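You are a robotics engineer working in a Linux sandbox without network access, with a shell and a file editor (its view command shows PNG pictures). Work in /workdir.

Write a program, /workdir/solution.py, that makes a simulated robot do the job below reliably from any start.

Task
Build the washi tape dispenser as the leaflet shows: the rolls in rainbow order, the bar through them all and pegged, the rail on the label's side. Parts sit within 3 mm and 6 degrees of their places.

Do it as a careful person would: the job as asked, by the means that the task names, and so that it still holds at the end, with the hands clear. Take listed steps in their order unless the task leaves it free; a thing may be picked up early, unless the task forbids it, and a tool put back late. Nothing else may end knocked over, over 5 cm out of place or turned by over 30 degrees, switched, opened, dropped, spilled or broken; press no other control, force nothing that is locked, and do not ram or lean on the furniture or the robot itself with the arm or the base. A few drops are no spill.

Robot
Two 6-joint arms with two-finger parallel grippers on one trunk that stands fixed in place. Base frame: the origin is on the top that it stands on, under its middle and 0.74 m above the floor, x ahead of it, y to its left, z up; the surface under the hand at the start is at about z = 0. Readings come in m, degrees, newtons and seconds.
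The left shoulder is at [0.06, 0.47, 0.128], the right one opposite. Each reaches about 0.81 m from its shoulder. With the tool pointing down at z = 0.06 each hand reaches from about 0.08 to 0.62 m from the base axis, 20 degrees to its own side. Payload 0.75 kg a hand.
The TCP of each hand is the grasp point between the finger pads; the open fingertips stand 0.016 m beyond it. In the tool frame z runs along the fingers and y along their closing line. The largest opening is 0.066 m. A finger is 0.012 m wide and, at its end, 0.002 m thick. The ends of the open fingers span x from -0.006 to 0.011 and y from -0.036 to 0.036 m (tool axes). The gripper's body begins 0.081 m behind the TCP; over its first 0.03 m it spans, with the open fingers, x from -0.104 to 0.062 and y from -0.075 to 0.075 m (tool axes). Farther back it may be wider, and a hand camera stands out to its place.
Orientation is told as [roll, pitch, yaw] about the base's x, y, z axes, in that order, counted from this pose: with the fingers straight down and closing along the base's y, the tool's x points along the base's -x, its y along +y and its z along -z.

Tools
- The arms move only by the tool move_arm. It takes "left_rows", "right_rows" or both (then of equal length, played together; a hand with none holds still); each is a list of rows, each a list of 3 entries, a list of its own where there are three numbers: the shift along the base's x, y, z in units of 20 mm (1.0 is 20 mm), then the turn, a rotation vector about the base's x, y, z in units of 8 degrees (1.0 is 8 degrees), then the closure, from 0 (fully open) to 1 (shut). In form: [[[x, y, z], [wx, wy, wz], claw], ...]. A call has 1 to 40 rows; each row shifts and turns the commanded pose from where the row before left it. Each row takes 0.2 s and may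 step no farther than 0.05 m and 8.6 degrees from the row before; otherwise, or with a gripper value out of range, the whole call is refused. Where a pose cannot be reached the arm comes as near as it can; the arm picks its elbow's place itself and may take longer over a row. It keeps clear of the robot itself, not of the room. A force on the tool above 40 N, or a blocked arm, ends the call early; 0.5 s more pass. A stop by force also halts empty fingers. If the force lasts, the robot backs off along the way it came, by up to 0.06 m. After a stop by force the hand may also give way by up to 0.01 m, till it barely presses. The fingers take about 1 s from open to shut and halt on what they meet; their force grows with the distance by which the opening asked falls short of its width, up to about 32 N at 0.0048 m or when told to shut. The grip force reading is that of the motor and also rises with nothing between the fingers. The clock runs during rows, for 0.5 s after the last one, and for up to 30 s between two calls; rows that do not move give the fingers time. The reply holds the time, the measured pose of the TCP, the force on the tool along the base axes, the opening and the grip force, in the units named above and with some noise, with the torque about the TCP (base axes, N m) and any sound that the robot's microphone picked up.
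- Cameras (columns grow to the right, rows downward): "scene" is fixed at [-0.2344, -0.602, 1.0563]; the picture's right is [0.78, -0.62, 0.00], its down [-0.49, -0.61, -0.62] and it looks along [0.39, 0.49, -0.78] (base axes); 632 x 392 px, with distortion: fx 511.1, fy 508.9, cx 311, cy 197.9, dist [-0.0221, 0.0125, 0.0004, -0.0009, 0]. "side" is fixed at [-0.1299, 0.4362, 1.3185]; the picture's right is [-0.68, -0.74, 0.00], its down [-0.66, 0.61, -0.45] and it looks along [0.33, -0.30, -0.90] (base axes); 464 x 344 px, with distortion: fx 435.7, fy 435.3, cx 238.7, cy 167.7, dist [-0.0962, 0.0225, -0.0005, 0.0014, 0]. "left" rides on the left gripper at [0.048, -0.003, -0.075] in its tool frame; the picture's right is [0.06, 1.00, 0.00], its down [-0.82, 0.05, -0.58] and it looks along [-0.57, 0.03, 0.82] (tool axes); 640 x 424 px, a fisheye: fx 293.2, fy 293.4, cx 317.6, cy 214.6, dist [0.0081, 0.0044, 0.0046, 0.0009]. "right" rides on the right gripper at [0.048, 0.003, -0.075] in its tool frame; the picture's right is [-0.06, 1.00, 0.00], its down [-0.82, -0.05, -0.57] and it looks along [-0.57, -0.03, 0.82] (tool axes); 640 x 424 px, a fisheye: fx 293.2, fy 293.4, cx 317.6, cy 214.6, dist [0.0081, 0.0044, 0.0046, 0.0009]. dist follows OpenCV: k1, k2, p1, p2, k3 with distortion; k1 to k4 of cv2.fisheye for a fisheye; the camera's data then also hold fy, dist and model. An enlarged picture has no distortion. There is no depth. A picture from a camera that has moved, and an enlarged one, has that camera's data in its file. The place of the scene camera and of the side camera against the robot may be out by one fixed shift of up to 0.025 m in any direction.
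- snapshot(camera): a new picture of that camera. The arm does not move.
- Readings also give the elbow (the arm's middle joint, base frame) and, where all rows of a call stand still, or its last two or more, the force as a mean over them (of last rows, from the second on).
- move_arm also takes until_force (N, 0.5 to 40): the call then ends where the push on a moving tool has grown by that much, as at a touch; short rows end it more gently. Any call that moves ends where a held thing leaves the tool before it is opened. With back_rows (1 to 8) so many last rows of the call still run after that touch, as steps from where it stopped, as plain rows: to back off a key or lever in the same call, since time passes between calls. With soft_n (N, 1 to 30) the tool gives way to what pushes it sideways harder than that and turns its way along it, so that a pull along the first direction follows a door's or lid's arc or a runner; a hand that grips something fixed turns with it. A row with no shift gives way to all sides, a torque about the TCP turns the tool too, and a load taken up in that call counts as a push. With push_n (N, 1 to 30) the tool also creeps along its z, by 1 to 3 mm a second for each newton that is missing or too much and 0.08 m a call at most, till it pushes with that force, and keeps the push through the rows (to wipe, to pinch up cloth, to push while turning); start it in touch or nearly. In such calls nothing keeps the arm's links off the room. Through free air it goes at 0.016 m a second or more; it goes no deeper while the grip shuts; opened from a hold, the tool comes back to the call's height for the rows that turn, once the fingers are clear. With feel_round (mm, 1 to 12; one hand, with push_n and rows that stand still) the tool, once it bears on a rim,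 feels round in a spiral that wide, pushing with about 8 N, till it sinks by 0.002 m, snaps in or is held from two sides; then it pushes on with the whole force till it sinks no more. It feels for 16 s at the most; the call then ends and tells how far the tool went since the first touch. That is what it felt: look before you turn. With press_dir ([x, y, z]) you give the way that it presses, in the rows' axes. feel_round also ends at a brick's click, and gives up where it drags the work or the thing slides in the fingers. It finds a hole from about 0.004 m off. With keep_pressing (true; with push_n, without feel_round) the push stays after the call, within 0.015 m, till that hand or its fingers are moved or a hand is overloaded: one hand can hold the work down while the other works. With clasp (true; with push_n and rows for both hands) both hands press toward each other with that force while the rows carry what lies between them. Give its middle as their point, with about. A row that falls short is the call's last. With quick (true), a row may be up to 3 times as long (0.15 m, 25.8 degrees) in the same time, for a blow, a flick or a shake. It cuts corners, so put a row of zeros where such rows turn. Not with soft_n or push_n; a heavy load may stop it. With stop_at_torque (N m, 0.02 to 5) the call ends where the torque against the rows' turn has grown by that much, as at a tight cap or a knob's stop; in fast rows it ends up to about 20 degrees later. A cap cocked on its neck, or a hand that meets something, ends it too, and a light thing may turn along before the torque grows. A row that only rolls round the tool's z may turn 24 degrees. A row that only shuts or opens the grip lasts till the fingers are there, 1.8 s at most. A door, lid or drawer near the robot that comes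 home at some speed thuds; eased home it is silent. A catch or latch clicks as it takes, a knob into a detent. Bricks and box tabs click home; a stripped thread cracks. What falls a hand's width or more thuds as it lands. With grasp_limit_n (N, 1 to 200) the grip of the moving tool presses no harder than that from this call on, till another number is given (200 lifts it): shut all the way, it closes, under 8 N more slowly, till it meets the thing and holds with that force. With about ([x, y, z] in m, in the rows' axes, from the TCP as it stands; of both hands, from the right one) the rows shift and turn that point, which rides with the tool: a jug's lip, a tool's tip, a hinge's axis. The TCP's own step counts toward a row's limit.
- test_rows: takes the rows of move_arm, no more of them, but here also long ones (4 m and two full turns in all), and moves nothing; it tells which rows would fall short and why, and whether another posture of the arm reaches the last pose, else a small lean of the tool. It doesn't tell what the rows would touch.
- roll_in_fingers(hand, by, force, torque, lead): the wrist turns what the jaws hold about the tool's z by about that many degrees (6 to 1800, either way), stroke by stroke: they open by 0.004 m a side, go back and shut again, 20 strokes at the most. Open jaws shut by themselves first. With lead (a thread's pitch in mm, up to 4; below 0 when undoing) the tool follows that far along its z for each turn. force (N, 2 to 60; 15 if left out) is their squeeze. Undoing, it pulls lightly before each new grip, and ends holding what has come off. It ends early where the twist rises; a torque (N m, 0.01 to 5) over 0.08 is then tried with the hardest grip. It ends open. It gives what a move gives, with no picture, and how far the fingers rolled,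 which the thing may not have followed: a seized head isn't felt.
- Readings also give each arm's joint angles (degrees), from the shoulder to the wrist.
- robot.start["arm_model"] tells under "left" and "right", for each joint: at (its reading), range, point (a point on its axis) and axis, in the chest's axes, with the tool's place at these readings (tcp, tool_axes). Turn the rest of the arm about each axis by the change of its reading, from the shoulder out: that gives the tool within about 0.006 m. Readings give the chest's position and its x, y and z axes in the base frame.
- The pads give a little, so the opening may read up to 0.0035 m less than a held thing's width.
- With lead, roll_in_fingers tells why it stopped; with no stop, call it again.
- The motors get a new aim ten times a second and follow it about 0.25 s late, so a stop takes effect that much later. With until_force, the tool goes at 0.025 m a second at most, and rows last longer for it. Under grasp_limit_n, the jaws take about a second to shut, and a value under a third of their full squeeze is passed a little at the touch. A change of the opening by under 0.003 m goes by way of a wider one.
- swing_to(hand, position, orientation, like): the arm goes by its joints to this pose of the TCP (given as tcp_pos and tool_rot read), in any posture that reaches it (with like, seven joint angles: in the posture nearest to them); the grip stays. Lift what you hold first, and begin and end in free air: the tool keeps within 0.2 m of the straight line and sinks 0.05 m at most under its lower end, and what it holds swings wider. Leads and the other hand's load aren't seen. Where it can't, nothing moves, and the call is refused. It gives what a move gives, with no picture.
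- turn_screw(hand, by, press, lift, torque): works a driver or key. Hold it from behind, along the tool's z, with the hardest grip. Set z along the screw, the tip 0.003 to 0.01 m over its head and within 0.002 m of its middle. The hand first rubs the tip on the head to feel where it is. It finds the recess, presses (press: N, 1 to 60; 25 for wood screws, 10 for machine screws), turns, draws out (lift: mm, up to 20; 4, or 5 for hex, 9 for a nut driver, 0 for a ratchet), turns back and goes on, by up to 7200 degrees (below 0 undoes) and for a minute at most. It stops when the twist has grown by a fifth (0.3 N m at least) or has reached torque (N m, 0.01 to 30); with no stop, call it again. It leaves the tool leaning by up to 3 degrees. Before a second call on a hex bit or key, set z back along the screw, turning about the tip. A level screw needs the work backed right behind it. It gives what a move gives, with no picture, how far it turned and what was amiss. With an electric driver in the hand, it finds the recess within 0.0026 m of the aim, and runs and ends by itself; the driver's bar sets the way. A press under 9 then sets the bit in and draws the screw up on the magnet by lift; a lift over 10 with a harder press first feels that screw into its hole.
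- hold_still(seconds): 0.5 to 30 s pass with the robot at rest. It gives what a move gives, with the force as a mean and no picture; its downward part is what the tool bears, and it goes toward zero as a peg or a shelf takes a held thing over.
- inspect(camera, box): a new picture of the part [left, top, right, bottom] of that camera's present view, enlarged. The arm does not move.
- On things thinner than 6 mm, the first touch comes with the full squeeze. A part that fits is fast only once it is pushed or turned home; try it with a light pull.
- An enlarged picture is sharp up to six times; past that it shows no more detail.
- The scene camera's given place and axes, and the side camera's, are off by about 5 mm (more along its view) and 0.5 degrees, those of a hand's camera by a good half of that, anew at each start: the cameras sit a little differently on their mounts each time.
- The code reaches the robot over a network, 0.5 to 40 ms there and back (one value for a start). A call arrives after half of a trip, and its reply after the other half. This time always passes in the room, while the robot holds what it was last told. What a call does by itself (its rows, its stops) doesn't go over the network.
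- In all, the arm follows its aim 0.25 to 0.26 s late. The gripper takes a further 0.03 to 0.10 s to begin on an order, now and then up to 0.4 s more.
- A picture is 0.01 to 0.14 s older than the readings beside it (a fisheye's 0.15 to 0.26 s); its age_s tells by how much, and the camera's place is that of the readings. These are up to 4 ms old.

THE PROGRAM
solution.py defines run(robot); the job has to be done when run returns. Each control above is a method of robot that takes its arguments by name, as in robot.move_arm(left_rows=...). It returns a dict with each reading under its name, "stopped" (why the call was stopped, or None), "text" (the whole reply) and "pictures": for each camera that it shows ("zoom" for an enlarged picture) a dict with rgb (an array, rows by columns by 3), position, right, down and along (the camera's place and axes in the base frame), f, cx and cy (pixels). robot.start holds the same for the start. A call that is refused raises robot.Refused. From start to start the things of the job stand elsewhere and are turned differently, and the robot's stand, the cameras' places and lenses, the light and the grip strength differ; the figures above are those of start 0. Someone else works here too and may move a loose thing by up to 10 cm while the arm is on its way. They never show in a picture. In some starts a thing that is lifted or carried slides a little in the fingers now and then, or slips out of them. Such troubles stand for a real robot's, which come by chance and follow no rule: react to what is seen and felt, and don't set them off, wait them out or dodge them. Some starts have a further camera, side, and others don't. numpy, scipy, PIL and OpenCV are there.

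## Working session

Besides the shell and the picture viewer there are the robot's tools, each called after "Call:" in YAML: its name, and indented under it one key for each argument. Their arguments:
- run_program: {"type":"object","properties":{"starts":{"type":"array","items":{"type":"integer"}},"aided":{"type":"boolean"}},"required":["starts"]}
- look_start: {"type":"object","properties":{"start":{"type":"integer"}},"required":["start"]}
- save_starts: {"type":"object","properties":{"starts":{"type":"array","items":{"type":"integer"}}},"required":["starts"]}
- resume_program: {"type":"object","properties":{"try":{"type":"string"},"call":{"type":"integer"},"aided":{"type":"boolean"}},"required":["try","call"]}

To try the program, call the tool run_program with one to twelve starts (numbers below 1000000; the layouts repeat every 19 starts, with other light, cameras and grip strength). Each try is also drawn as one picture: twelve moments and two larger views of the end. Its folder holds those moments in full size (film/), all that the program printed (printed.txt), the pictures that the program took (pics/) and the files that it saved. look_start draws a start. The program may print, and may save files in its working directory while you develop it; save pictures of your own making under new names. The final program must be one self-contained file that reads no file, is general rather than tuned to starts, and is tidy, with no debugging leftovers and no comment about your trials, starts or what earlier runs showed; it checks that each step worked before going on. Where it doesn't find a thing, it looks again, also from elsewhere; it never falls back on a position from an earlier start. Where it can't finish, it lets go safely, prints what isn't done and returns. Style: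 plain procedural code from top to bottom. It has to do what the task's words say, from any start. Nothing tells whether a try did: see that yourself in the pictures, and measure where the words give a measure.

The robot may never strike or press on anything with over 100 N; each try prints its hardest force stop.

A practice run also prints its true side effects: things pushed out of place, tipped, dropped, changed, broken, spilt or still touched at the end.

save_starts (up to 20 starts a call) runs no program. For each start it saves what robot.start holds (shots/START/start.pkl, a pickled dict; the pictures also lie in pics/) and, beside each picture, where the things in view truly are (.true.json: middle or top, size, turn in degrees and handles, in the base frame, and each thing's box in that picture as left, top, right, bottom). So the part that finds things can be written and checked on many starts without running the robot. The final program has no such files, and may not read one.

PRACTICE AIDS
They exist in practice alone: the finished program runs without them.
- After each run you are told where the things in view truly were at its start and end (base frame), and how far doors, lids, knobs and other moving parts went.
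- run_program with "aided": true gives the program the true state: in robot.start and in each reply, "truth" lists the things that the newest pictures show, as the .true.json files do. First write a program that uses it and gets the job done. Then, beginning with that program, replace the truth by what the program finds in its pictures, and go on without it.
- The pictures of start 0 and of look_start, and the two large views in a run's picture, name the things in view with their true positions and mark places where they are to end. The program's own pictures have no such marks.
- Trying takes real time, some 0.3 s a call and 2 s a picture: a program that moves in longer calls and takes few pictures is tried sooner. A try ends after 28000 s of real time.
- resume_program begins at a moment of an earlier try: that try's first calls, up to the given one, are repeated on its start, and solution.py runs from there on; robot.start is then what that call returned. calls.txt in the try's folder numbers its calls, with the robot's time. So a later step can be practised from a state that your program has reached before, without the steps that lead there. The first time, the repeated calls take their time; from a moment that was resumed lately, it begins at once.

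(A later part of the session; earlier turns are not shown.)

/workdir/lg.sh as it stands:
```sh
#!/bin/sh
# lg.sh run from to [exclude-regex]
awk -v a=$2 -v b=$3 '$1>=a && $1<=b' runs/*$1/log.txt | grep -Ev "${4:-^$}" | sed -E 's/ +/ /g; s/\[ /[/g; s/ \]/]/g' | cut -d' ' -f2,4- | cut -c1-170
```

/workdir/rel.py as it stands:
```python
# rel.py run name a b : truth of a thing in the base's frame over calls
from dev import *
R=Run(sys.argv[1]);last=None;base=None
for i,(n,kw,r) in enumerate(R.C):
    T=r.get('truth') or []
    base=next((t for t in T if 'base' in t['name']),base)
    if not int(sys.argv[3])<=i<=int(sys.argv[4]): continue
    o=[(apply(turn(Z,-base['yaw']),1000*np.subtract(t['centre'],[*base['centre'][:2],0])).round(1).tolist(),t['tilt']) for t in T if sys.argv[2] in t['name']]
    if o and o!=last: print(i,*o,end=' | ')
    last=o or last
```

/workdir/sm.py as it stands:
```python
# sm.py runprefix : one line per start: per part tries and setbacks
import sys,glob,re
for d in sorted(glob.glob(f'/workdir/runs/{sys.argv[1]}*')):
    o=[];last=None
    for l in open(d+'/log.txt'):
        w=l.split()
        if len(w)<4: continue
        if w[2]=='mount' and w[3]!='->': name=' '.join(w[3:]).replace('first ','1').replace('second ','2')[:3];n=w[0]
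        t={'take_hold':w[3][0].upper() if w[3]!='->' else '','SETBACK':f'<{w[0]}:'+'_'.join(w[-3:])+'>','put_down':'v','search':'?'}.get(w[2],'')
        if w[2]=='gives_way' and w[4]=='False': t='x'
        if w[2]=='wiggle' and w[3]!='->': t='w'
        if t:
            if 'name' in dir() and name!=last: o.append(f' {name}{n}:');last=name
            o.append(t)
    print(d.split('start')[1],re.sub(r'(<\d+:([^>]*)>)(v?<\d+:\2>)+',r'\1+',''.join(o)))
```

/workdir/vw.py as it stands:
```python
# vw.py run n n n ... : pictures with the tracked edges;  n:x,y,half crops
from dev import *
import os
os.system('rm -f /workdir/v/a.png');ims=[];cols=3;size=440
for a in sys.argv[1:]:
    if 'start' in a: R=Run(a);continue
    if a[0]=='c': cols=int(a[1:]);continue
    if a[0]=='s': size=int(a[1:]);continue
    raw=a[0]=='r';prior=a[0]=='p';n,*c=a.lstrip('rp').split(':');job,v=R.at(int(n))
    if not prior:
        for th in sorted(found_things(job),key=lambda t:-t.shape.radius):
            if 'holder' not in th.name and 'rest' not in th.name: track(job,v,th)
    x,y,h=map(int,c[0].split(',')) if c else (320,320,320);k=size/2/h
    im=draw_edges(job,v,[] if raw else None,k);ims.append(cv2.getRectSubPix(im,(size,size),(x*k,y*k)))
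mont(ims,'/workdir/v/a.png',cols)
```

Call:
run_program:
  starts: [57,58,59,60,61,62,63,66,67,69,73,74]
  aided: true

```text
start 57: the program ran to its end; ended at 1066 s after 796 calls; force stops 0; side effects: none; picture: runs/024_start57/film.png
truly, at the start (base frame, m): dispenser base middle [0.404, -0.126, 0.015], turned 51.0 degrees; dotted tape roll middle [0.163, 0.112, 0.029], turned 154.0 degrees; dotted tape roll middle [0.228, 0.247, 0.029], turned 154.0 degrees; dotted tape roll middle [0.119, 0.022, 0.029], turned 154.0 degrees; dotted tape roll middle [0.185, 0.157, 0.029], turned 154.0 degrees; dotted tape roll middle [0.141, 0.067, 0.029], turned 154.0 degrees; dotted tape roll middle [0.206, 0.202, 0.029], turned 154.0 degrees; end cheek middle [0.386, 0.324, 0.035], turned -87.0 degrees; lock peg middle [0.612, 0.285, 0.006], turned -123.0 degrees; end cheek middle [0.389, 0.269, 0.035], turned -87.0 degrees; lock peg middle [0.4, 0.477, 0.006], turned -46.0 degrees; spindle bar middle [0.127, -0.146, 0.018], turned -94.0 degrees; notched rail middle [0.179, -0.149, 0.016], turned -94.0 degrees; parts holder middle [0.39, 0.249, 0.011], turned -87.0 degrees; roll holder middle [0.173, 0.135, 0.007], turned -116.0 degrees; bar rest middle [0.153, -0.148, 0.007], turned -94.0 degrees
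truly, at the end (base frame, m): dispenser base middle [0.391, -0.112, 0.015], turned 63.0 degrees; dotted tape roll middle [0.369, -0.155, 0.033], turned -27.0 degrees; dotted tape roll middle [0.379, -0.138, 0.033], turned -27.0 degrees; dotted tape roll middle [0.386, -0.12, 0.033], turned -27.0 degrees; dotted tape roll middle [0.396, -0.104, 0.033], turned 154.0 degrees; dotted tape roll middle [0.404, -0.086, 0.033], turned 154.0 degrees; dotted tape roll middle [0.412, -0.069, 0.033], turned -27.0 degrees; end cheek middle [0.361, -0.171, 0.037], turned 63.0 degrees; lock peg middle [0.355, -0.182, 0.041], turned -62.0 degrees; end cheek middle [0.421, -0.053, 0.037], turned 63.0 degrees; lock peg middle [0.426, -0.04, 0.041], turned -107.0 degrees; spindle bar middle [0.391, -0.111, 0.038], turned -117.0 degrees; notched rail middle [0.411, -0.122, 0.063], turned -117.0 degrees; parts holder middle [0.39, 0.248, 0.011], turned -87.0 degrees; bar rest middle [0.153, -0.149, 0.007], turned -94.0 degrees; roll holder middle [0.174, 0.134, 0.007], turned -116.0 degrees
the first peg is not where it was
The dispenser is built.

start 58: the program ran to its end; ended at 1287 s after 947 calls; force stops 0; side effects: none; picture: runs/024_start58/film.png
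truly, at the start (base frame, m): dispenser base middle [0.303, -0.011, 0.015], turned 89.0 degrees; dotted tape roll middle [0.139, 0.17, 0.029], turned -170.0 degrees; dotted tape roll middle [0.112, 0.318, 0.029], turned -170.0 degrees; dotted tape roll middle [0.156, 0.072, 0.029], turned -170.0 degrees; dotted tape roll middle [0.13, 0.219, 0.029], turned -170.0 degrees; dotted tape roll middle [0.148, 0.121, 0.029], turned -170.0 degrees; dotted tape roll middle [0.121, 0.269, 0.029], turned -170.0 degrees; end cheek middle [0.451, 0.187, 0.035], turned -86.0 degrees; lock peg middle [0.378, -0.046, 0.006], turned 62.0 degrees; end cheek middle [0.454, 0.132, 0.035], turned -86.0 degrees; lock peg middle [0.354, -0.09, 0.006], turned 158.0 degrees; spindle bar middle [0.158, -0.192, 0.018], turned -105.0 degrees; notched rail middle [0.208, -0.205, 0.016], turned -105.0 degrees; bar rest middle [0.183, -0.199, 0.007], turned -105.0 degrees; roll holder middle [0.133, 0.195, 0.007], turned -80.0 degrees; leaflet middle [0.633, -0.019, 0.133], turned -90.0 degrees
truly, at the end (base frame, m): dispenser base middle [0.279, 0.077, 0.015], turned 88.0 degrees; dotted tape roll middle [0.278, 0.029, 0.033], turned -2.0 degrees; dotted tape roll middle [0.277, 0.049, 0.033], turned -2.0 degrees; dotted tape roll middle [0.278, 0.067, 0.033], turned -2.0 degrees; dotted tape roll middle [0.278, 0.087, 0.033], turned -2.0 degrees; dotted tape roll middle [0.281, 0.106, 0.033], turned 178.0 degrees; dotted tape roll middle [0.282, 0.125, 0.033], turned -3.0 degrees; end cheek middle [0.282, 0.143, 0.037], turned 88.0 degrees; lock peg middle [0.275, -0.001, 0.041], turned -178.0 degrees; end cheek middle [0.277, 0.011, 0.037], turned 88.0 degrees; lock peg middle [0.283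, 0.158, 0.041], turned -80.0 degrees; spindle bar middle [0.28, 0.079, 0.038], turned -93.0 degrees; notched rail middle [0.302, 0.075, 0.063], turned -92.0 degrees; bar rest middle [0.182, -0.198, 0.007], turned -105.0 degrees; roll holder middle [0.135, 0.195, 0.007], turned -79.0 degrees
the base is not where it was
the first peg is not where it was
The dispenser is built.

start 59: the program ran to its end; ended at 2130 s after 1692 calls; force stops 0; side effects: none; picture: runs/024_start59/film.png
truly, at the start (base frame, m): dispenser base middle [0.139, 0.014, 0.015], turned 105.0 degrees; dotted tape roll middle [0.226, 0.277, 0.029], turned 168.0 degrees; dotted tape roll middle [0.259, 0.424, 0.029], turned 168.0 degrees; dotted tape roll middle [0.205, 0.18, 0.029], turned 168.0 degrees; dotted tape roll middle [0.237, 0.326, 0.029], turned 168.0 degrees; dotted tape roll middle [0.216, 0.228, 0.029], turned 168.0 degrees; dotted tape roll middle [0.248, 0.375, 0.029], turned 168.0 degrees; end cheek middle [0.358, 0.368, 0.035], turned -81.0 degrees; lock peg middle [0.467, 0.084, 0.006], turned -78.0 degrees; end cheek middle [0.366, 0.314, 0.035], turned -81.0 degrees; lock peg middle [0.483, 0.111, 0.006], turned -16.0 degrees; spindle bar middle [0.339, -0.162, 0.018], turned -84.0 degrees; notched rail middle [0.391, -0.156, 0.016], turned -84.0 degrees; bar rest middle [0.365, -0.159, 0.007], turned -84.0 degrees; parts holder middle [0.369, 0.294, 0.011], turned -81.0 degrees; roll holder middle [0.231, 0.302, 0.007], turned -102.0 degrees
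truly, at the end (base frame, m): dispenser base middle [0.141, -0.003, 0.015], turned 104.0 degrees; dotted tape roll middle [0.153, -0.05, 0.033], turned 14.0 degrees; dotted tape roll middle [0.149, -0.03, 0.033], turned -166.0 degrees; dotted tape roll middle [0.144, -0.012, 0.033], turned 14.0 degrees; dotted tape roll middle [0.139, 0.006, 0.033], turned 14.0 degrees; dotted tape roll middle [0.134, 0.025, 0.033], turned -164.0 degrees; dotted tape roll middle [0.13, 0.044, 0.033], turned -166.0 degrees; end cheek middle [0.157, -0.067, 0.037], turned 104.0 degrees; lock peg middle [0.161, -0.081, 0.041], turned 43.0 degrees; end cheek middle [0.125, 0.061, 0.037], turned 104.0 degrees; lock peg middle [0.124, 0.073, 0.041], turned 26.0 degrees; spindle bar middle [0.142, -0.004, 0.038], turned -76.0 degrees; notched rail middle [0.163, 0.002, 0.063], turned -76.0 degrees; roll holder middle [0.231, 0.302, 0.007], turned -103.0 degrees; parts holder middle [0.369, 0.294, 0.011], turned -81.0 degrees; bar rest middle [0.364, -0.159, 0.007], turned -84.0 degrees
the base is not where it was
the first peg does not show in the hand
the first peg does not show in the hand
stopped in row 3 (right hand): the held thing left the tool
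the base is not where it was
The dispenser is built.

start 60: the program ran to its end; ended at 1280 s after 941 calls; force stops 0; side effects: none; picture: runs/024_start60/film.png
truly, at the start (base frame, m): dispenser base middle [0.195, -0.084, 0.015], turned -152.0 degrees; dotted tape roll middle [0.245, 0.141, 0.029], turned 176.0 degrees; dotted tape roll middle [0.256, 0.291, 0.029], turned 176.0 degrees; dotted tape roll middle [0.237, 0.041, 0.029], turned 176.0 degrees; dotted tape roll middle [0.248, 0.191, 0.029], turned 176.0 degrees; dotted tape roll middle [0.241, 0.091, 0.029], turned 176.0 degrees; dotted tape roll middle [0.252, 0.241, 0.029], turned 176.0 degrees; end cheek middle [0.388, 0.256, 0.035], turned -84.0 degrees; end cheek middle [0.394, 0.201, 0.035], turned -84.0 degrees; lock peg middle [0.376, -0.11, 0.006], turned -7.0 degrees; spindle bar middle [0.344, -0.365, 0.018], turned -70.0 degrees; notched rail middle [0.393, -0.348, 0.016], turned -70.0 degrees; parts holder middle [0.396, 0.181, 0.011], turned -84.0 degrees; roll holder middle [0.245, 0.166, 0.007], turned -94.0 degrees; bar rest middle [0.369, -0.356, 0.007], turned -70.0 degrees; leaflet middle [0.638, -0.06, 0.133], turned -83.0 degrees
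truly, at the end (base frame, m): dispenser base middle [0.14, -0.066, 0.015], turned -150.0 degrees; dotted tape roll middle [0.18, -0.041, 0.033], turned -60.0 degrees; dotted tape roll middle [0.165, -0.051, 0.033], turned -60.0 degrees; dotted tape roll middle [0.149, -0.061, 0.033], turned -60.0 degrees; dotted tape roll middle [0.131, -0.07, 0.033], turned -60.0 degrees; dotted tape roll middle [0.115, -0.082, 0.033], turned 120.0 degrees; dotted tape roll middle [0.098, -0.09, 0.033], turned 120.0 degrees; end cheek middle [0.083, -0.099, 0.037], turned -150.0 degrees; lock peg middle [0.208, -0.026, 0.041], turned -132.0 degrees; end cheek middle [0.197, -0.034, 0.037], turned -150.0 degrees; lock peg middle [0.072, -0.106, 0.041], turned 45.0 degrees; spindle bar middle [0.141, -0.065, 0.038], turned -150.0 degrees; notched rail middle [0.129, -0.048, 0.063], turned 30.0 degrees; bar rest middle [0.366, -0.357, 0.007], turned -70.0 degrees; roll holder middle [0.246, 0.166, 0.007], turned -94.0 degrees; parts holder middle [0.396, 0.182, 0.011], turned -84.0 degrees
the base is not where it was
a pose was out of reach
the left arm has no free way
The dispenser is built.

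start 61: the program ran to its end; ended at 1060 s after 799 calls; force stops 0; side effects: none; picture: runs/024_start61/film.png
truly, at the start (base frame, m): dispenser base middle [0.313, -0.224, 0.015], turned -164.0 degrees; dotted tape roll middle [0.178, 0.132, 0.029], turned -166.0 degrees; dotted tape roll middle [0.142, 0.277, 0.029], turned -166.0 degrees; dotted tape roll middle [0.203, 0.035, 0.029], turned -166.0 degrees; dotted tape roll middle [0.166, 0.18, 0.029], turned -166.0 degrees; dotted tape roll middle [0.19, 0.083, 0.029], turned -166.0 degrees; dotted tape roll middle [0.154, 0.229, 0.029], turned -166.0 degrees; end cheek middle [0.291, 0.043, 0.035], turned -86.0 degrees; lock peg middle [0.133, 0.013, 0.006], turned -31.0 degrees; end cheek middle [0.295, -0.011, 0.035], turned -86.0 degrees; lock peg middle [0.152, -0.105, 0.006], turned 71.0 degrees; spindle bar middle [0.213, -0.453, 0.018], turned -58.0 degrees; notched rail middle [0.258, -0.426, 0.016], turned -58.0 degrees; parts holder middle [0.296, -0.031, 0.011], turned -86.0 degrees; roll holder middle [0.171, 0.156, 0.007], turned -76.0 degrees; leaflet middle [0.588, -0.157, 0.133], turned -85.0 degrees
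truly, at the end (base frame, m): dispenser base middle [0.313, -0.224, 0.015], turned -164.0 degrees; dotted tape roll middle [0.359, -0.21, 0.033], turned 107.0 degrees; dotted tape roll middle [0.341, -0.216, 0.033], turned -74.0 degrees; dotted tape roll middle [0.322, -0.221, 0.033], turned 106.0 degrees; dotted tape roll middle [0.305, -0.227, 0.033], turned 106.0 degrees; dotted tape roll middle [0.286, -0.232, 0.033], turned 106.0 degrees; dotted tape roll middle [0.267, -0.238, 0.033], turned 106.0 degrees; end cheek middle [0.377, -0.206, 0.037], turned -164.0 degrees; lock peg middle [0.236, -0.246, 0.041], turned -152.0 degrees; end cheek middle [0.25, -0.242, 0.037], turned -164.0 degrees; lock peg middle [0.389, -0.203, 0.041], turned 132.0 degrees; spindle bar middle [0.312, -0.224, 0.038], turned -165.0 degrees; notched rail middle [0.308, -0.201, 0.063], turned 16.0 degrees; bar rest middle [0.235, -0.439, 0.007], turned -58.0 degrees; roll holder middle [0.172, 0.156, 0.007], turned -76.0 degrees
The dispenser is built.

start 62: the program ran to its end; ended at 952 s after 720 calls; force stops 0; side effects: none; picture: runs/024_start62/film.png
truly, at the start (base frame, m): dispenser base middle [0.226, 0.024, 0.015], turned -160.0 degrees; dotted tape roll middle [0.189, 0.239, 0.029], turned -179.0 degrees; dotted tape roll middle [0.185, 0.388, 0.029], turned -179.0 degrees; dotted tape roll middle [0.191, 0.139, 0.029], turned -179.0 degrees; dotted tape roll middle [0.188, 0.289, 0.029], turned -179.0 degrees; dotted tape roll middle [0.19, 0.189, 0.029], turned -179.0 degrees; dotted tape roll middle [0.186, 0.339, 0.029], turned -179.0 degrees; end cheek middle [0.391, 0.241, 0.035], turned -81.0 degrees; lock peg middle [0.344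, -0.065, 0.006], turned -73.0 degrees; end cheek middle [0.4, 0.187, 0.035], turned -81.0 degrees; lock peg middle [0.287, 0.423, 0.006], turned 41.0 degrees; spindle bar middle [0.106, -0.198, 0.018], turned -116.0 degrees; notched rail middle [0.153, -0.221, 0.016], turned -116.0 degrees; parts holder middle [0.403, 0.167, 0.011], turned -81.0 degrees; roll holder middle [0.187, 0.264, 0.007], turned -89.0 degrees; leaflet middle [0.593, 0.096, 0.133], turned -96.0 degrees
truly, at the end (base frame, m): dispenser base middle [0.227, 0.024, 0.015], turned -141.0 degrees; dotted tape roll middle [0.265, 0.053, 0.033], turned 129.0 degrees; dotted tape roll middle [0.25, 0.042, 0.033], turned 129.0 degrees; dotted tape roll middle [0.235, 0.03, 0.033], turned 129.0 degrees; dotted tape roll middle [0.22, 0.018, 0.033], turned 129.0 degrees; dotted tape roll middle [0.204, 0.006, 0.033], turned -51.0 degrees; dotted tape roll middle [0.19, -0.007, 0.033], turned 129.0 degrees; end cheek middle [0.175, -0.017, 0.037], turned -141.0 degrees; lock peg middle [0.289, 0.074, 0.041], turned 51.0 degrees; end cheek middle [0.278, 0.065, 0.037], turned -141.0 degrees; lock peg middle [0.166, -0.024, 0.041], turned -128.0 degrees; spindle bar middle [0.228, 0.026, 0.038], turned -141.0 degrees; notched rail middle [0.212, 0.042, 0.063], turned -141.0 degrees; roll holder middle [0.188, 0.264, 0.007], turned -89.0 degrees; bar rest middle [0.13, -0.209, 0.007], turned -116.0 degrees; parts holder middle [0.403, 0.169, 0.011], turned -81.0 degrees
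The dispenser is built.

start 63: the program ran to its end; ended at 1177 s after 863 calls; force stops 0; side effects: none; picture: runs/024_start63/film.png
truly, at the start (base frame, m): dispenser base middle [0.434, -0.052, 0.015], turned -93.0 degrees; dotted tape roll middle [0.234, 0.216, 0.029], turned 176.0 degrees; dotted tape roll middle [0.243, 0.366, 0.029], turned 176.0 degrees; dotted tape roll middle [0.227, 0.116, 0.029], turned 176.0 degrees; dotted tape roll middle [0.237, 0.266, 0.029], turned 176.0 degrees; dotted tape roll middle [0.23, 0.166, 0.029], turned 176.0 degrees; dotted tape roll middle [0.24, 0.316, 0.029], turned 176.0 degrees; end cheek middle [0.399, 0.25, 0.035], turned -83.0 degrees; lock peg middle [0.255, -0.133, 0.006], turned 40.0 degrees; end cheek middle [0.405, 0.195, 0.035], turned -83.0 degrees; lock peg middle [0.161, 0.193, 0.006], turned -39.0 degrees; spindle bar middle [0.226, -0.318, 0.018], turned -114.0 degrees; notched rail middle [0.273, -0.339, 0.016], turned -114.0 degrees; parts holder middle [0.408, 0.175, 0.011], turned -83.0 degrees; roll holder middle [0.234, 0.241, 0.007], turned -94.0 degrees; bar rest middle [0.249, -0.329, 0.007], turned -114.0 degrees
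truly, at the end (base frame, m): dispenser base middle [0.434, -0.052, 0.015], turned -92.0 degrees; dotted tape roll middle [0.436, -0.003, 0.033], turned -3.0 degrees; dotted tape roll middle [0.436, -0.023, 0.033], turned -2.0 degrees; dotted tape roll middle [0.435, -0.042, 0.033], turned -3.0 degrees; dotted tape roll middle [0.433, -0.061, 0.033], turned -2.0 degrees; dotted tape roll middle [0.433, -0.08, 0.033], turned -2.0 degrees; dotted tape roll middle [0.431, -0.1, 0.033], turned -2.0 degrees; end cheek middle [0.432, -0.118, 0.037], turned -92.0 degrees; lock peg middle [0.432, -0.131, 0.041], turned 97.0 degrees; end cheek middle [0.437, 0.014, 0.037], turned -92.0 degrees; lock peg middle [0.438, 0.027, 0.041], turned -99.0 degrees; spindle bar middle [0.435, -0.052, 0.038], turned 88.0 degrees; notched rail middle [0.413, -0.051, 0.063], turned -92.0 degrees; bar rest middle [0.247, -0.329, 0.007], turned -115.0 degrees; roll holder middle [0.235, 0.241, 0.007], turned -94.0 degrees; parts holder middle [0.408, 0.175, 0.011], turned -83.0 degrees
The dispenser is built.

start 66: the program ran to its end; ended at 1022 s after 805 calls; force stops 0; side effects: none; picture: runs/024_start66/film.png
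truly, at the start (base frame, m): dispenser base middle [0.432, -0.29, 0.015], turned -106.0 degrees; dotted tape roll middle [0.246, 0.064, 0.029], turned 179.0 degrees; dotted tape roll middle [0.249, 0.214, 0.029], turned 179.0 degrees; dotted tape roll middle [0.244, -0.036, 0.029], turned 179.0 degrees; dotted tape roll middle [0.247, 0.114, 0.029], turned 179.0 degrees; dotted tape roll middle [0.245, 0.014, 0.029], turned 179.0 degrees; dotted tape roll middle [0.248, 0.164, 0.029], turned 179.0 degrees; end cheek middle [0.356, 0.177, 0.035], turned -95.0 degrees; lock peg middle [0.113, 0.003, 0.006], turned 98.0 degrees; end cheek middle [0.351, 0.122, 0.035], turned -95.0 degrees; lock peg middle [0.318, -0.237, 0.006], turned -156.0 degrees; spindle bar middle [0.171, -0.261, 0.018], turned -115.0 degrees; notched rail middle [0.218, -0.283, 0.016], turned -115.0 degrees; parts holder middle [0.35, 0.102, 0.011], turned -95.0 degrees; roll holder middle [0.246, 0.089, 0.007], turned -91.0 degrees; bar rest middle [0.195, -0.272, 0.007], turned -115.0 degrees
truly, at the end (base frame, m): dispenser base middle [0.432, -0.289, 0.015], turned -106.0 degrees; dotted tape roll middle [0.445, -0.243, 0.033], turned -16.0 degrees; dotted tape roll middle [0.439, -0.261, 0.033], turned 164.0 degrees; dotted tape roll middle [0.435, -0.279, 0.033], turned -16.0 degrees; dotted tape roll middle [0.43, -0.298, 0.033], turned 164.0 degrees; dotted tape roll middle [0.424, -0.317, 0.033], turned 165.0 degrees; dotted tape roll middle [0.418, -0.335, 0.033], turned -16.0 degrees; end cheek middle [0.414, -0.352, 0.037], turned -106.0 degrees; lock peg middle [0.41, -0.367, 0.041], turned 85.0 degrees; end cheek middle [0.451, -0.226, 0.037], turned -106.0 degrees;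 lock peg middle [0.454, -0.214, 0.041], turned -5.0 degrees; spindle bar middle [0.432, -0.29, 0.038], turned -106.0 degrees; notched rail middle [0.412, -0.282, 0.063], turned 74.0 degrees; bar rest middle [0.195, -0.272, 0.007], turned -116.0 degrees; parts holder middle [0.35, 0.103, 0.011], turned -95.0 degrees; roll holder middle [0.246, 0.089, 0.007], turned -91.0 degrees
The dispenser is built.

start 67: the program ran to its end; ended at 1244 s after 916 calls; force stops 0; side effects: none; picture: runs/024_start67/film.png
truly, at the start (base frame, m): dispenser base middle [0.126, -0.153, 0.015], turned 109.0 degrees; dotted tape roll middle [0.218, 0.157, 0.029], turned 170.0 degrees; dotted tape roll middle [0.245, 0.305, 0.029], turned 170.0 degrees; dotted tape roll middle [0.201, 0.058, 0.029], turned 170.0 degrees; dotted tape roll middle [0.227, 0.206, 0.029], turned 170.0 degrees; dotted tape roll middle [0.21, 0.108, 0.029], turned 170.0 degrees; dotted tape roll middle [0.236, 0.255, 0.029], turned 170.0 degrees; end cheek middle [0.405, 0.253, 0.035], turned -90.0 degrees; lock peg middle [0.389, -0.052, 0.006], turned -142.0 degrees; end cheek middle [0.404, 0.198, 0.035], turned -90.0 degrees; lock peg middle [0.515, 0.178, 0.006], turned 173.0 degrees; spindle bar middle [0.261, -0.282, 0.018], turned -122.0 degrees; notched rail middle [0.305, -0.309, 0.016], turned -122.0 degrees; leaflet middle [0.539, -0.211, 0.133], turned -98.0 degrees; bar rest middle [0.283, -0.295, 0.007], turned -122.0 degrees; roll holder middle [0.222, 0.182, 0.007], turned -100.0 degrees
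truly, at the end (base frame, m): dispenser base middle [0.141, -0.19, 0.015], turned 110.0 degrees; dotted tape roll middle [0.158, -0.235, 0.033], turned -160.0 degrees; dotted tape roll middle [0.15, -0.218, 0.033], turned 20.0 degrees; dotted tape roll middle [0.143, -0.2, 0.033], turned 20.0 degrees; dotted tape roll middle [0.139, -0.182, 0.033], turned -160.0 degrees; dotted tape roll middle [0.13, -0.164, 0.033], turned 20.0 degrees; dotted tape roll middle [0.125, -0.145, 0.033], turned -160.0 degrees; end cheek middle [0.119, -0.128, 0.037], turned 110.0 degrees; lock peg middle [0.115, -0.116, 0.041], turned 123.0 degrees; end cheek middle [0.164, -0.252, 0.037], turned 110.0 degrees; lock peg middle [0.169, -0.265, 0.041], turned -58.0 degrees; spindle bar middle [0.142, -0.191, 0.038], turned 110.0 degrees; notched rail middle [0.162, -0.183, 0.063], turned 110.0 degrees; bar rest middle [0.283, -0.296, 0.007], turned -122.0 degrees; roll holder middle [0.222, 0.182, 0.007], turned -100.0 degrees; parts holder middle [0.404, 0.18, 0.011], turned -90.0 degrees
The dispenser is built.

start 69: the program ran to its end; ended at 1286 s after 921 calls; force stops 0; side effects: none; picture: runs/024_start69/film.png
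truly, at the start (base frame, m): dispenser base middle [0.23, -0.048, 0.015], turned -8.0 degrees; dotted tape roll middle [0.225, 0.16, 0.029], turned -178.0 degrees; dotted tape roll middle [0.22, 0.31, 0.029], turned -178.0 degrees; dotted tape roll middle [0.228, 0.06, 0.029], turned -178.0 degrees; dotted tape roll middle [0.224, 0.21, 0.029], turned -178.0 degrees; dotted tape roll middle [0.227, 0.11, 0.029], turned -178.0 degrees; dotted tape roll middle [0.222, 0.26, 0.029], turned -178.0 degrees; end cheek middle [0.483, 0.204, 0.035], turned -94.0 degrees; lock peg middle [0.397, 0.187, 0.006], turned 4.0 degrees; end cheek middle [0.479, 0.149, 0.035], turned -94.0 degrees; lock peg middle [0.331, -0.317, 0.006], turned 94.0 degrees; spindle bar middle [0.237, -0.253, 0.018], turned -81.0 degrees; notched rail middle [0.288, -0.246, 0.016], turned -81.0 degrees; bar rest middle [0.262, -0.249, 0.007], turned -81.0 degrees; leaflet middle [0.525, -0.235, 0.133], turned -91.0 degrees; roll holder middle [0.223, 0.185, 0.007], turned -88.0 degrees
truly, at the end (base frame, m): dispenser base middle [0.228, -0.083, 0.015], turned 16.0 degrees; dotted tape roll middle [0.181, -0.095, 0.033], turned -74.0 degrees; dotted tape roll middle [0.2, -0.09, 0.033], turned -74.0 degrees; dotted tape roll middle [0.218, -0.086, 0.033], turned -74.0 degrees; dotted tape roll middle [0.237, -0.081, 0.033], turned -74.0 degrees; dotted tape roll middle [0.255, -0.075, 0.033], turned -74.0 degrees; dotted tape roll middle [0.273, -0.071, 0.033], turned -74.0 degrees; end cheek middle [0.291, -0.064, 0.037], turned 16.0 degrees; lock peg middle [0.304, -0.06, 0.041], turned 27.0 degrees; end cheek middle [0.164, -0.1, 0.037], turned 16.0 degrees; lock peg middle [0.153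, -0.105, 0.041], turned -153.0 degrees; spindle bar middle [0.228, -0.082, 0.038], turned -164.0 degrees; notched rail middle [0.234, -0.104, 0.063], turned 16.0 degrees; bar rest middle [0.262, -0.25, 0.007], turned -81.0 degrees; roll holder middle [0.223, 0.185, 0.007], turned -88.0 degrees; leaflet middle [0.525, -0.235, 0.133], turned -91.0 degrees
The dispenser is built.

start 73: the program ran to its end; ended at 1087 s after 833 calls; force stops 0; side effects: none; picture: runs/024_start73/film.png
truly, at the start (base frame, m): dispenser base middle [0.176, 0.01, 0.015], turned 50.0 degrees; dotted tape roll middle [0.235, 0.252, 0.029], turned 28.0 degrees; dotted tape roll middle [0.203, 0.338, 0.03], turned -152.0 degrees; dotted tape roll middle [0.279, 0.159, 0.029], turned 24.0 degrees; dotted tape roll middle [0.222, 0.276, 0.022], turned 97.0 degrees; dotted tape roll middle [0.268, 0.186, 0.022], turned 79.0 degrees; dotted tape roll middle [0.205, 0.312, 0.027], turned 74.0 degrees; end cheek middle [0.408, 0.251, 0.035], turned -120.0 degrees; lock peg middle [0.244, -0.115, 0.014], turned 37.0 degrees; end cheek middle [0.38, 0.204, 0.035], turned -120.0 degrees; lock peg middle [0.3, -0.094, 0.014], turned -8.0 degrees; spindle bar middle [0.088, -0.19, 0.018], turned -119.0 degrees; notched rail middle [0.134, -0.215, 0.016], turned -119.0 degrees; parts holder middle [0.371, 0.186, 0.011], turned -120.0 degrees; roll holder middle [0.223, 0.277, 0.007], turned -65.0 degrees; leaflet middle [0.596, -0.092, 0.133], turned -86.0 degrees
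truly, at the end (base frame, m): dispenser base middle [0.176, 0.01, 0.015], turned 50.0 degrees; dotted tape roll middle [0.144, -0.027, 0.033], turned -40.0 degrees; dotted tape roll middle [0.157, -0.012, 0.033], turned -40.0 degrees; dotted tape roll middle [0.169, 0.003, 0.033], turned 140.0 degrees; dotted tape roll middle [0.182, 0.016, 0.033], turned 140.0 degrees; dotted tape roll middle [0.194, 0.032, 0.033], turned 140.0 degrees; dotted tape roll middle [0.206, 0.048, 0.033], turned -40.0 degrees; end cheek middle [0.134, -0.041, 0.037], turned 50.0 degrees; lock peg middle [0.227, 0.069, 0.041], turned 6.0 degrees; end cheek middle [0.219, 0.06, 0.037], turned 50.0 degrees; lock peg middle [0.125, -0.05, 0.041], turned -179.0 degrees; spindle bar middle [0.176, 0.009, 0.038], turned -131.0 degrees; notched rail middle [0.194, -0.004, 0.063], turned -130.0 degrees; roll holder middle [0.222, 0.277, 0.007], turned -65.0 degrees; parts holder middle [0.372, 0.186, 0.011], turned -120.0 degrees; bar rest middle [0.111, -0.203, 0.007], turned -119.0 degrees
the violet roll is not where it was
The dispenser is built.

start 74: the program ran to its end; ended at 1172 s after 886 calls; force stops 0; side effects: none; picture: runs/024_start74/film.png
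truly, at the start (base frame, m): dispenser base middle [0.187, -0.088, 0.015], turned -158.0 degrees; dotted tape roll middle [0.281, 0.199, 0.029], turned 158.0 degrees; dotted tape roll middle [0.338, 0.338, 0.029], turned 158.0 degrees; dotted tape roll middle [0.243, 0.107, 0.029], turned 158.0 degrees; dotted tape roll middle [0.3, 0.245, 0.029], turned 158.0 degrees; dotted tape roll middle [0.262, 0.153, 0.029], turned 158.0 degrees; dotted tape roll middle [0.319, 0.292, 0.029], turned 158.0 degrees; end cheek middle [0.517, 0.263, 0.035], turned -121.0 degrees; lock peg middle [0.038, 0.253, 0.006], turned 47.0 degrees; end cheek middle [0.489, 0.216, 0.035], turned -121.0 degrees; lock peg middle [0.269, 0.01, 0.006], turned 47.0 degrees; spindle bar middle [0.171, -0.267, 0.018], turned -109.0 degrees; notched rail middle [0.22, -0.284, 0.016], turned -109.0 degrees; roll holder middle [0.29, 0.223, 0.007], turned -112.0 degrees; parts holder middle [0.479, 0.198, 0.011], turned -121.0 degrees; bar rest middle [0.196, -0.275, 0.007], turned -109.0 degrees
truly, at the end (base frame, m): dispenser base middle [0.201, -0.08, 0.015], turned -159.0 degrees; dotted tape roll middle [0.246, -0.062, 0.033], turned -70.0 degrees; dotted tape roll middle [0.228, -0.069, 0.033], turned -69.0 degrees; dotted tape roll middle [0.21, -0.076, 0.033], turned 111.0 degrees; dotted tape roll middle [0.192, -0.083, 0.033], turned -69.0 degrees; dotted tape roll middle [0.174, -0.091, 0.033], turned 110.0 degrees; dotted tape roll middle [0.156, -0.097, 0.033], turned -69.0 degrees; end cheek middle [0.263, -0.057, 0.037], turned -159.0 degrees; lock peg middle [0.127, -0.109, 0.041], turned -145.0 degrees; end cheek middle [0.14, -0.103, 0.037], turned -159.0 degrees; lock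 peg middle [0.275, -0.051, 0.041], turned 126.0 degrees; spindle bar middle [0.201, -0.08, 0.038], turned 21.0 degrees; notched rail middle [0.193, -0.059, 0.063], turned 21.0 degrees; bar rest middle [0.196, -0.275, 0.007], turned -110.0 degrees; roll holder middle [0.291, 0.222, 0.007], turned -112.0 degrees; parts holder middle [0.479, 0.198, 0.011], turned -121.0 degrees
the base is not where it was
The dispenser is built.
```

```bash
cd /workdir; cp -r src src_024; ls runs/024_start59; ./py sm.py 024; ./py anom.py 024 | cut -c5-220
```

```text
calls.pkl
calls.txt
film
film.png
log.txt
pics
printed.txt
solution.py
states.pkl
57 R 1ch51:LR 2ch118:L red172:R ora208:Lw yel258:R gre298:R blu345:R vio384:LR bar457:R 1pe543:L<553:where_it_was>?Lv?LR 2pe666:L rai736:R
58  rai736:? 1ch50:L 2ch99:L red151:Lwwxwwx ora237:Lww yel285:L gre331:L blu375:L vio419:L bar470:L 1pe572:LRx<728:where_it_was>?R 2pe805:L rai873:Rww
59  1ch35:L 2ch101:L red155:L ora194:L yel240:L gre282:L blu325:L vio371:L bar420:R 1pe503:R 2pe586:LRL 1pe709:RR<827:where_it_was>?<858:in_the_hand>v?R<915:in_the_hand>v?RLRxxx<1152:left_the_tool>?R<1228:where_it_was>?RRRRRL rai1629:Rww
60  rai1629:? 1ch47:L 2ch102:LR red172:L ora215:L yel255:L gre296:L blu338:?L vio394:L bar440:R<487:out_of_reach> 1pe564:L<572:no_free_way>LxxL 2pe740:R rai798:RwwwwxwwxwL
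61  1ch35:Rw 2ch83:R red130:R ora180:LR yel238:R gre283:R blu337:R vio381:LR bar444:RR 1pe559:LR 2pe661:LR rai742:R
62  rai742:L 1ch51:L 2ch93:L red146:L ora191:L yel231:L gre272:L blu312:L vio356:L bar404:L 1pe491:RL 2pe575:LR rai665:Rw
63  rai665:? 1ch60:L 2ch116:LR red180:LR ora239:LR yel297:R gre346:Lww blu391:LR vio451:L bar493:RLL 1pe610:L 2pe679:RL rai784:Rww
66  1ch35:LR 2ch103:LR red169:R ora217:LR yel276:R gre319:R blu362:R vio403:R bar462:LR 1pe568:RLR 2pe680:R rai744:R
67  rai744:RR 1ch65:LR 2ch134:L red190:LR ora250:LR yel307:R gre351:Lw blu404:R vio453:LR bar519:R 1pe607:LR 2pe698:RLx rai851:R
69  rai851:R 1ch53:LR 2ch127:L red183:R ora229:LR yel285:R gre321:LR blu386:R vio428:L bar480:RRR 1pe622:RLR 2pe724:LRR rai832:Rwwx
73  1ch35:L 2ch78:L red133:L ora182:LR yel252:L gre298:LR blu365:LR vio430:<436:where_it_was>?L bar499:L 1pe591:R 2pe664:Lx rai775:Rw
74  1ch35:L 2ch86:L red152:LR ora255:L yel305:R gre354:L blu400:L vio438:L bar493:R<556:where_it_was>?R 1pe622:LR 2pe714:LR rai800:Rwwxw
start57 {} {'bar': [0.9, 0.5, 38.0], 'rail': [0.2, -22.4, 63.0]} [('dispenser base', 19, 12.0)]
start58 {'bar': ((659, 41), (659, 41), 1)} {'bar': [2.0, -0.9, 38.0], 'rail': [-1.2, -23.1, 63.0]} [('dispenser base', 91, -1.0)]
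start59 {'bar': ((572, 42), (1541, 45), 726)} {'bar': [-1.2, -0.7, 38.0], 'rail': [-0.5, -22.6, 63.0]} [('dispenser base', 17, -1.0)]
start60 {} {'bar': [-1.4, -0.4, 38.0], 'rail': [0.5, -21.1, 63.0]} [('dispenser base', 58, 2.0), ('bar rest', 3, 0.0)]
start61 {} {'bar': [1.0, -0.3, 38.0], 'rail': [-1.5, -23.5, 63.0]} []
start62 {} {'bar': [-2.0, -0.9, 38.0], 'rail': [0.3, -23.4, 63.0]} []
start63 {} {'bar': [-0.0, 1.0, 38.0], 'rail': [-0.3, -21.0, 63.0]} []
start66 {} {'bar': [1.0, 0.3, 38.0], 'rail': [-1.2, -21.2, 63.0]} []
start67 {} {'bar': [-1.3, -0.6, 38.0], 'rail': [-0.6, -22.1, 63.0]} [('dispenser base', 40, 1.0)]
start69 {'bar': ((609, 42), (609, 42), 1)} {'bar': [0.3, 1.0, 38.0], 'rail': [-0.0, -21.8, 63.0]} [('dispenser base', 35, 24.0)]
start73 {} {'bar': [-0.8, -0.6, 38.0], 'rail': [0.8, -22.8, 63.0]} []
start74 {} {'bar': [0.0, 0.0, 38.0], 'rail': [-0.1, -22.5, 63.0]} [('dispenser base', 16, -1.0)]
```

```bash
cd /workdir && ./lg.sh 024_start59 520 590 'see base|see .* holder|wiggle [0-9]' | cut -c1-130; ./py rel.py 024_start59 cheek 540 720 | cut -c1-900
```

```text
520 take_hold -> width 11.5 
521 slide -> [-0.9 0.9 1.7 0.3 0.1 -0.1] 
523 see first peg r523:s0.73 c0.51 L26 d0.7/2.4
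523 check_hold -> w11.5 off[0.1 -0.1 -0.4 0.7 -1.9 0.3] 
523 fit_in right pad[-2.3 -0.1 8.6] z[0.7 -0. -0.7] y[-0. -1. 0.] q[60.9 18.2 121.3 85.7 30.8 63.]
525 post_watcher -> [47.7 -108.5 162.3] 
528 see first peg r527:s0.87 c0.48 L26 d0.6/2.0
528 see first peg l528:s0.88 c0.87 L33 d0.3/1.9
528 watch -> [-0.9 0.6 70.9 -1. -3.9 -0.] 
529 slide -> [-0.5 1.3 -4.2 -0.6 0.6 -0.] 
530 settle -> [-0.6 0.4 -0.6 -0.3 -0.3 0.7] 
531 pass_gate 14
532 slide -> [-0.5 -0.8 -3.6 -0.5 0. -0.1] 
535 see first peg r534:s0.86 c0.55 L36 d0.1/0.3
535 see first peg l535:s0.89 c0.83 L19 d0.2/0.2
535 watch -> [-0.7 0.2 15.2 0.2 0.1 -0.] 
536 settle -> [-0.5 -0.1 1. 0.3 -0.2 -0.] 
539 see first peg r538:s0.77 c0.80 L34 d4.4/10.3
539 see first peg l539:s0.93 c0.87 L16 d3.0/10.3
539 watch -> [-0.4 0.8 20.5 0.2 -0.1 -0.] 
541 settle -> [-0.5 0.5 0.1 0.1 -0.9 0.6] 
544 see first peg r543:s0.81 c0.88 L34 d4.5/8.4
544 see first peg l544:-
544 watch -> [3.5 1. 19. 0.5 -7.5 0.] [True, None] 
554 settle -> [-0.3 1.7 0.1 6.2 0.8 1.3] 
557 see first peg r556:s0.81 c0.85 L32 d3.8/2.8
557 see first peg l557:-
557 watch -> [-0.4 -0. 14.7 0.1 -7.9 0.] [True, None] 
567 settle -> [-0.4 0. -0.6 7. 1.2 1.6] 
568 slide -> [-0.9 2.3 2.2 0.3 -0.1 0.] 
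571 see first peg r570:s0.62 c0.77 L35 d1.5/0.3
571 see first peg l571:-
571 watch -> [2.8 0.6 10.9 0.3 0.1 0.] [True, None] 
571 gives_way -> True 9 11.0 [0. 0. 0.] 
572 slide -> [-0. 0.8 1.6 0.2 -0.3 -0.1] 
575 see first peg r574:s0.60 c0.73 L43 d4.6/2.8
575 see first peg l575:-
575 watch -> [1.3 -0.4 8.6 -0.6 2.7 -0.] [True, None] 
575 gives_way -> True 6 8.9 [0. 0. 0.] 
577 slide -> [-0. -0.1 0.8 0.3 -0. -0.2] 
580 see first peg r579:s0.60 c0.88 L43 d0.1/0.7
580 see first peg l580:-
580 watch -> [2.2 0. 0.3 -1.8 3.5 -0.] [True, None] 
580 mount -> DONE first peg [5s]
580 look_over 
586 see first cheek l583:s0.88 c0.79 L120 d0.2/0.1 r586:s0.76 c0.88 L104 d0.7/0.3
586 see second cheek l583:s0.84 c0.74 L116 d0.2/0.3 r586:s0.78 c0.79 L135 d1.0/0.3
586 see red roll l583:s0.76 c0.93 L106 d0.5/0.5 r586:s0.92 c0.96 L128 d0.8/0.2
586 see orange roll l583:s0.89 c0.89 L109 d0.4/0.3 r586:s0.93 c0.94 L108 d0.1/0.2
586 see yellow roll l583:s0.82 c0.91 L129 d0.4/1.0 r586:s0.92 c0.97 L117 d1.0/1.5
586 see green roll l583:s0.94 c0.97 L108 d0.5/0.2 r586:s0.85 c0.93 L117 d1.6/0.2
586 see blue roll l583:s0.91 c0.96 L115 d0.5/0.9 r586:s0.86 c0.98 L110 d1.9/0.9
586 see violet roll l583:s0.90 c0.97 L109 d0.6/0.4 r586:s0.70 c0.97 L105 d0.8/0.2
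586 see bar l583:s0.86 c0.64 L54 d0.4/0.1 r586:s0.80 c0.61 L69 d0.9/0.3
586 see first peg l583:s0.71 c0.85 L22 d0.4/0.3 r586:s0.62 c0.84 L24 d1.2/0.3
586 look_over -> 
0 cheek True [0.2 -0.6 -0.1 -0.2 0.3 0.2]
0 cheek True [-0.5 0.5 -0.3 -0. 0.1 0.]
0 roll True [-0.3 0.6 -0.4 0.4 2.1 -0.]
0 roll True [0.3 -1.2 -0.9 -0.3 0.1 -0.]
0 roll True [-0.1 0.7 -0.9 -0.8 -0.9 -0.]
0 roll True [0.1 -0.3 -0.3 0.9 0.7 -0.]
0 roll True [-0.1 -0.9 0. 0.2 0.4 -0.]
0 roll True [-0.3 -0.8 -0. -0.2 -0.4 -0.]
0 True [-1.7 -0.4 0.1 -0.7 0. 0.4]
0 peg True [1. -0.4 -0.2 0.3 0.6 -0.] 
586 centre_bar [np.float64(-0.7)]
586 centre_bar -> [np.float64(-0.7)] 
586 mount second peg
589 see second peg l589:s0.81 c0.81 L75 d0.9/2.0
540 ([-65.3, -0.1, 37.0], 0) ([67.2, -0.4, 37.0], 0) | 568 ([-65.3, -0.1, 37.0], 1) ([66.2, -0.1, 41.0], 2) | 569 ([-65.3, -0.1, 37.0], 1) ([66.2, -0.1, 40.0], 2) | 570 ([-65.3, -0.1, 37.0], 0) ([66.2, -0.1, 40.0], 2) | 572 ([-66.5, -0.8, 37.0], 2) ([64.5, 1.3, 44.0], 6) | 573 ([-66.5, -0.8, 37.0], 2) ([64.3, 0.4, 44.0], 6) | 576 ([-65.3, -0.1, 37.0], 0) ([66.5, 0.8, 37.0], 0) | 
```

```bash
cd /workdir && ./py vw.py 024_start59 534:320,320,140 538:320,320,140 543:320,320,140 r543:320,320,140 535:320,320,140 539:320,320,140 544:320,320,140 574:320,320,140 c4 s340; ./py rel.py 024_start59 peg 528 580 | sed 's/([^)]*6\.0\], 9[0-9]*)//g' | cut -c1-1200; ./py rel.py 024_start59 spindle 580 1560 | cut -c1-500
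```

```text
528 ([-79.6, 0.6, 112.0], 4)  | 529 ([-77.9, -0.9, 82.0], 1)  | 530 ([-77.9, -0.9, 86.0], 0)  | 532 ([-79.8, -0.4, 57.0], 0)  | 533 ([-79.8, -0.4, 57.0], 1)  | 536 ([-78.6, 0.4, 62.0], 0)  | 540 ([-77.6, 0.1, 59.0], 1)  | 541 ([-77.6, 0.1, 60.0], 1)  | 545 ([-82.7, 0.4, 56.0], 2)  | 546 ([-83.9, -0.3, 55.0], 2)  | 547 ([-83.0, -0.5, 56.0], 2)  | 548 ([-82.0, -0.8, 57.0], 2)  | 549 ([-82.0, -0.8, 56.0], 3)  | 550 ([-83.9, -0.3, 55.0], 3)  | 551 ([-84.2, -1.3, 56.0], 3)  | 552 ([-83.0, -0.5, 55.0], 3)  | 553 ([-82.3, -1.8, 56.0], 3)  | 554 ([-81.0, -1.1, 56.0], 3)  | 555 ([-82.0, -0.8, 56.0], 3)  | 558 ([-83.0, -0.5, 56.0], 4)  | 560 ([-82.7, 0.4, 56.0], 4)  | 562 ([-83.0, -0.5, 56.0], 5)  | 564 ([-83.0, -0.5, 56.0], 3)  | 566 ([-82.0, -0.8, 57.0], 3)  | 567 ([-83.0, -0.5, 55.0], 4)  | 568 ([-79.8, -0.4, 54.0], 19)  | 569 ([-79.8, -0.4, 54.0], 20)  | 572 ([-81.0, -1.1, 53.0], 23)  | 573 ([-82.0, -0.8, 53.0], 24)  | 576 ([-83.2, -1.5, 48.0], 90)  | 
580 ([-1.2, -0.7, 38.0], 0) | 663 ([-1.0, 0.3, 38.0], 0) | 664 ([0.0, 0.0, 38.0], 0) | 688 ([0.0, 0.0, 37.0], 0) | 691 ([-1.2, -0.7, 38.0], 0) | 692 ([-0.3, -1.0, 38.0], 0) | 695 ([-0.3, -1.0, 37.0], 0) | 699 ([-0.3, -1.0, 38.0], 0) | 727 ([-2.2, -0.4, 38.0], 0) | 819 ([-3.4, -1.2, 40.0], 2) | 820 ([-4.1, -0.0, 46.0], 7) | 906 ([-3.2, -0.2, 46.0], 6) | 917 ([-3.2, -0.2, 46.0], 7) | 997 ([-2.2, -0.5, 46.0], 7) | 1009 ([-3.2, -0.2, 46.0], 7) | 1010 ([-4.4, -1.0, 46.0], 7) | 1014 ([-1.2, -0.7, 46.0
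```

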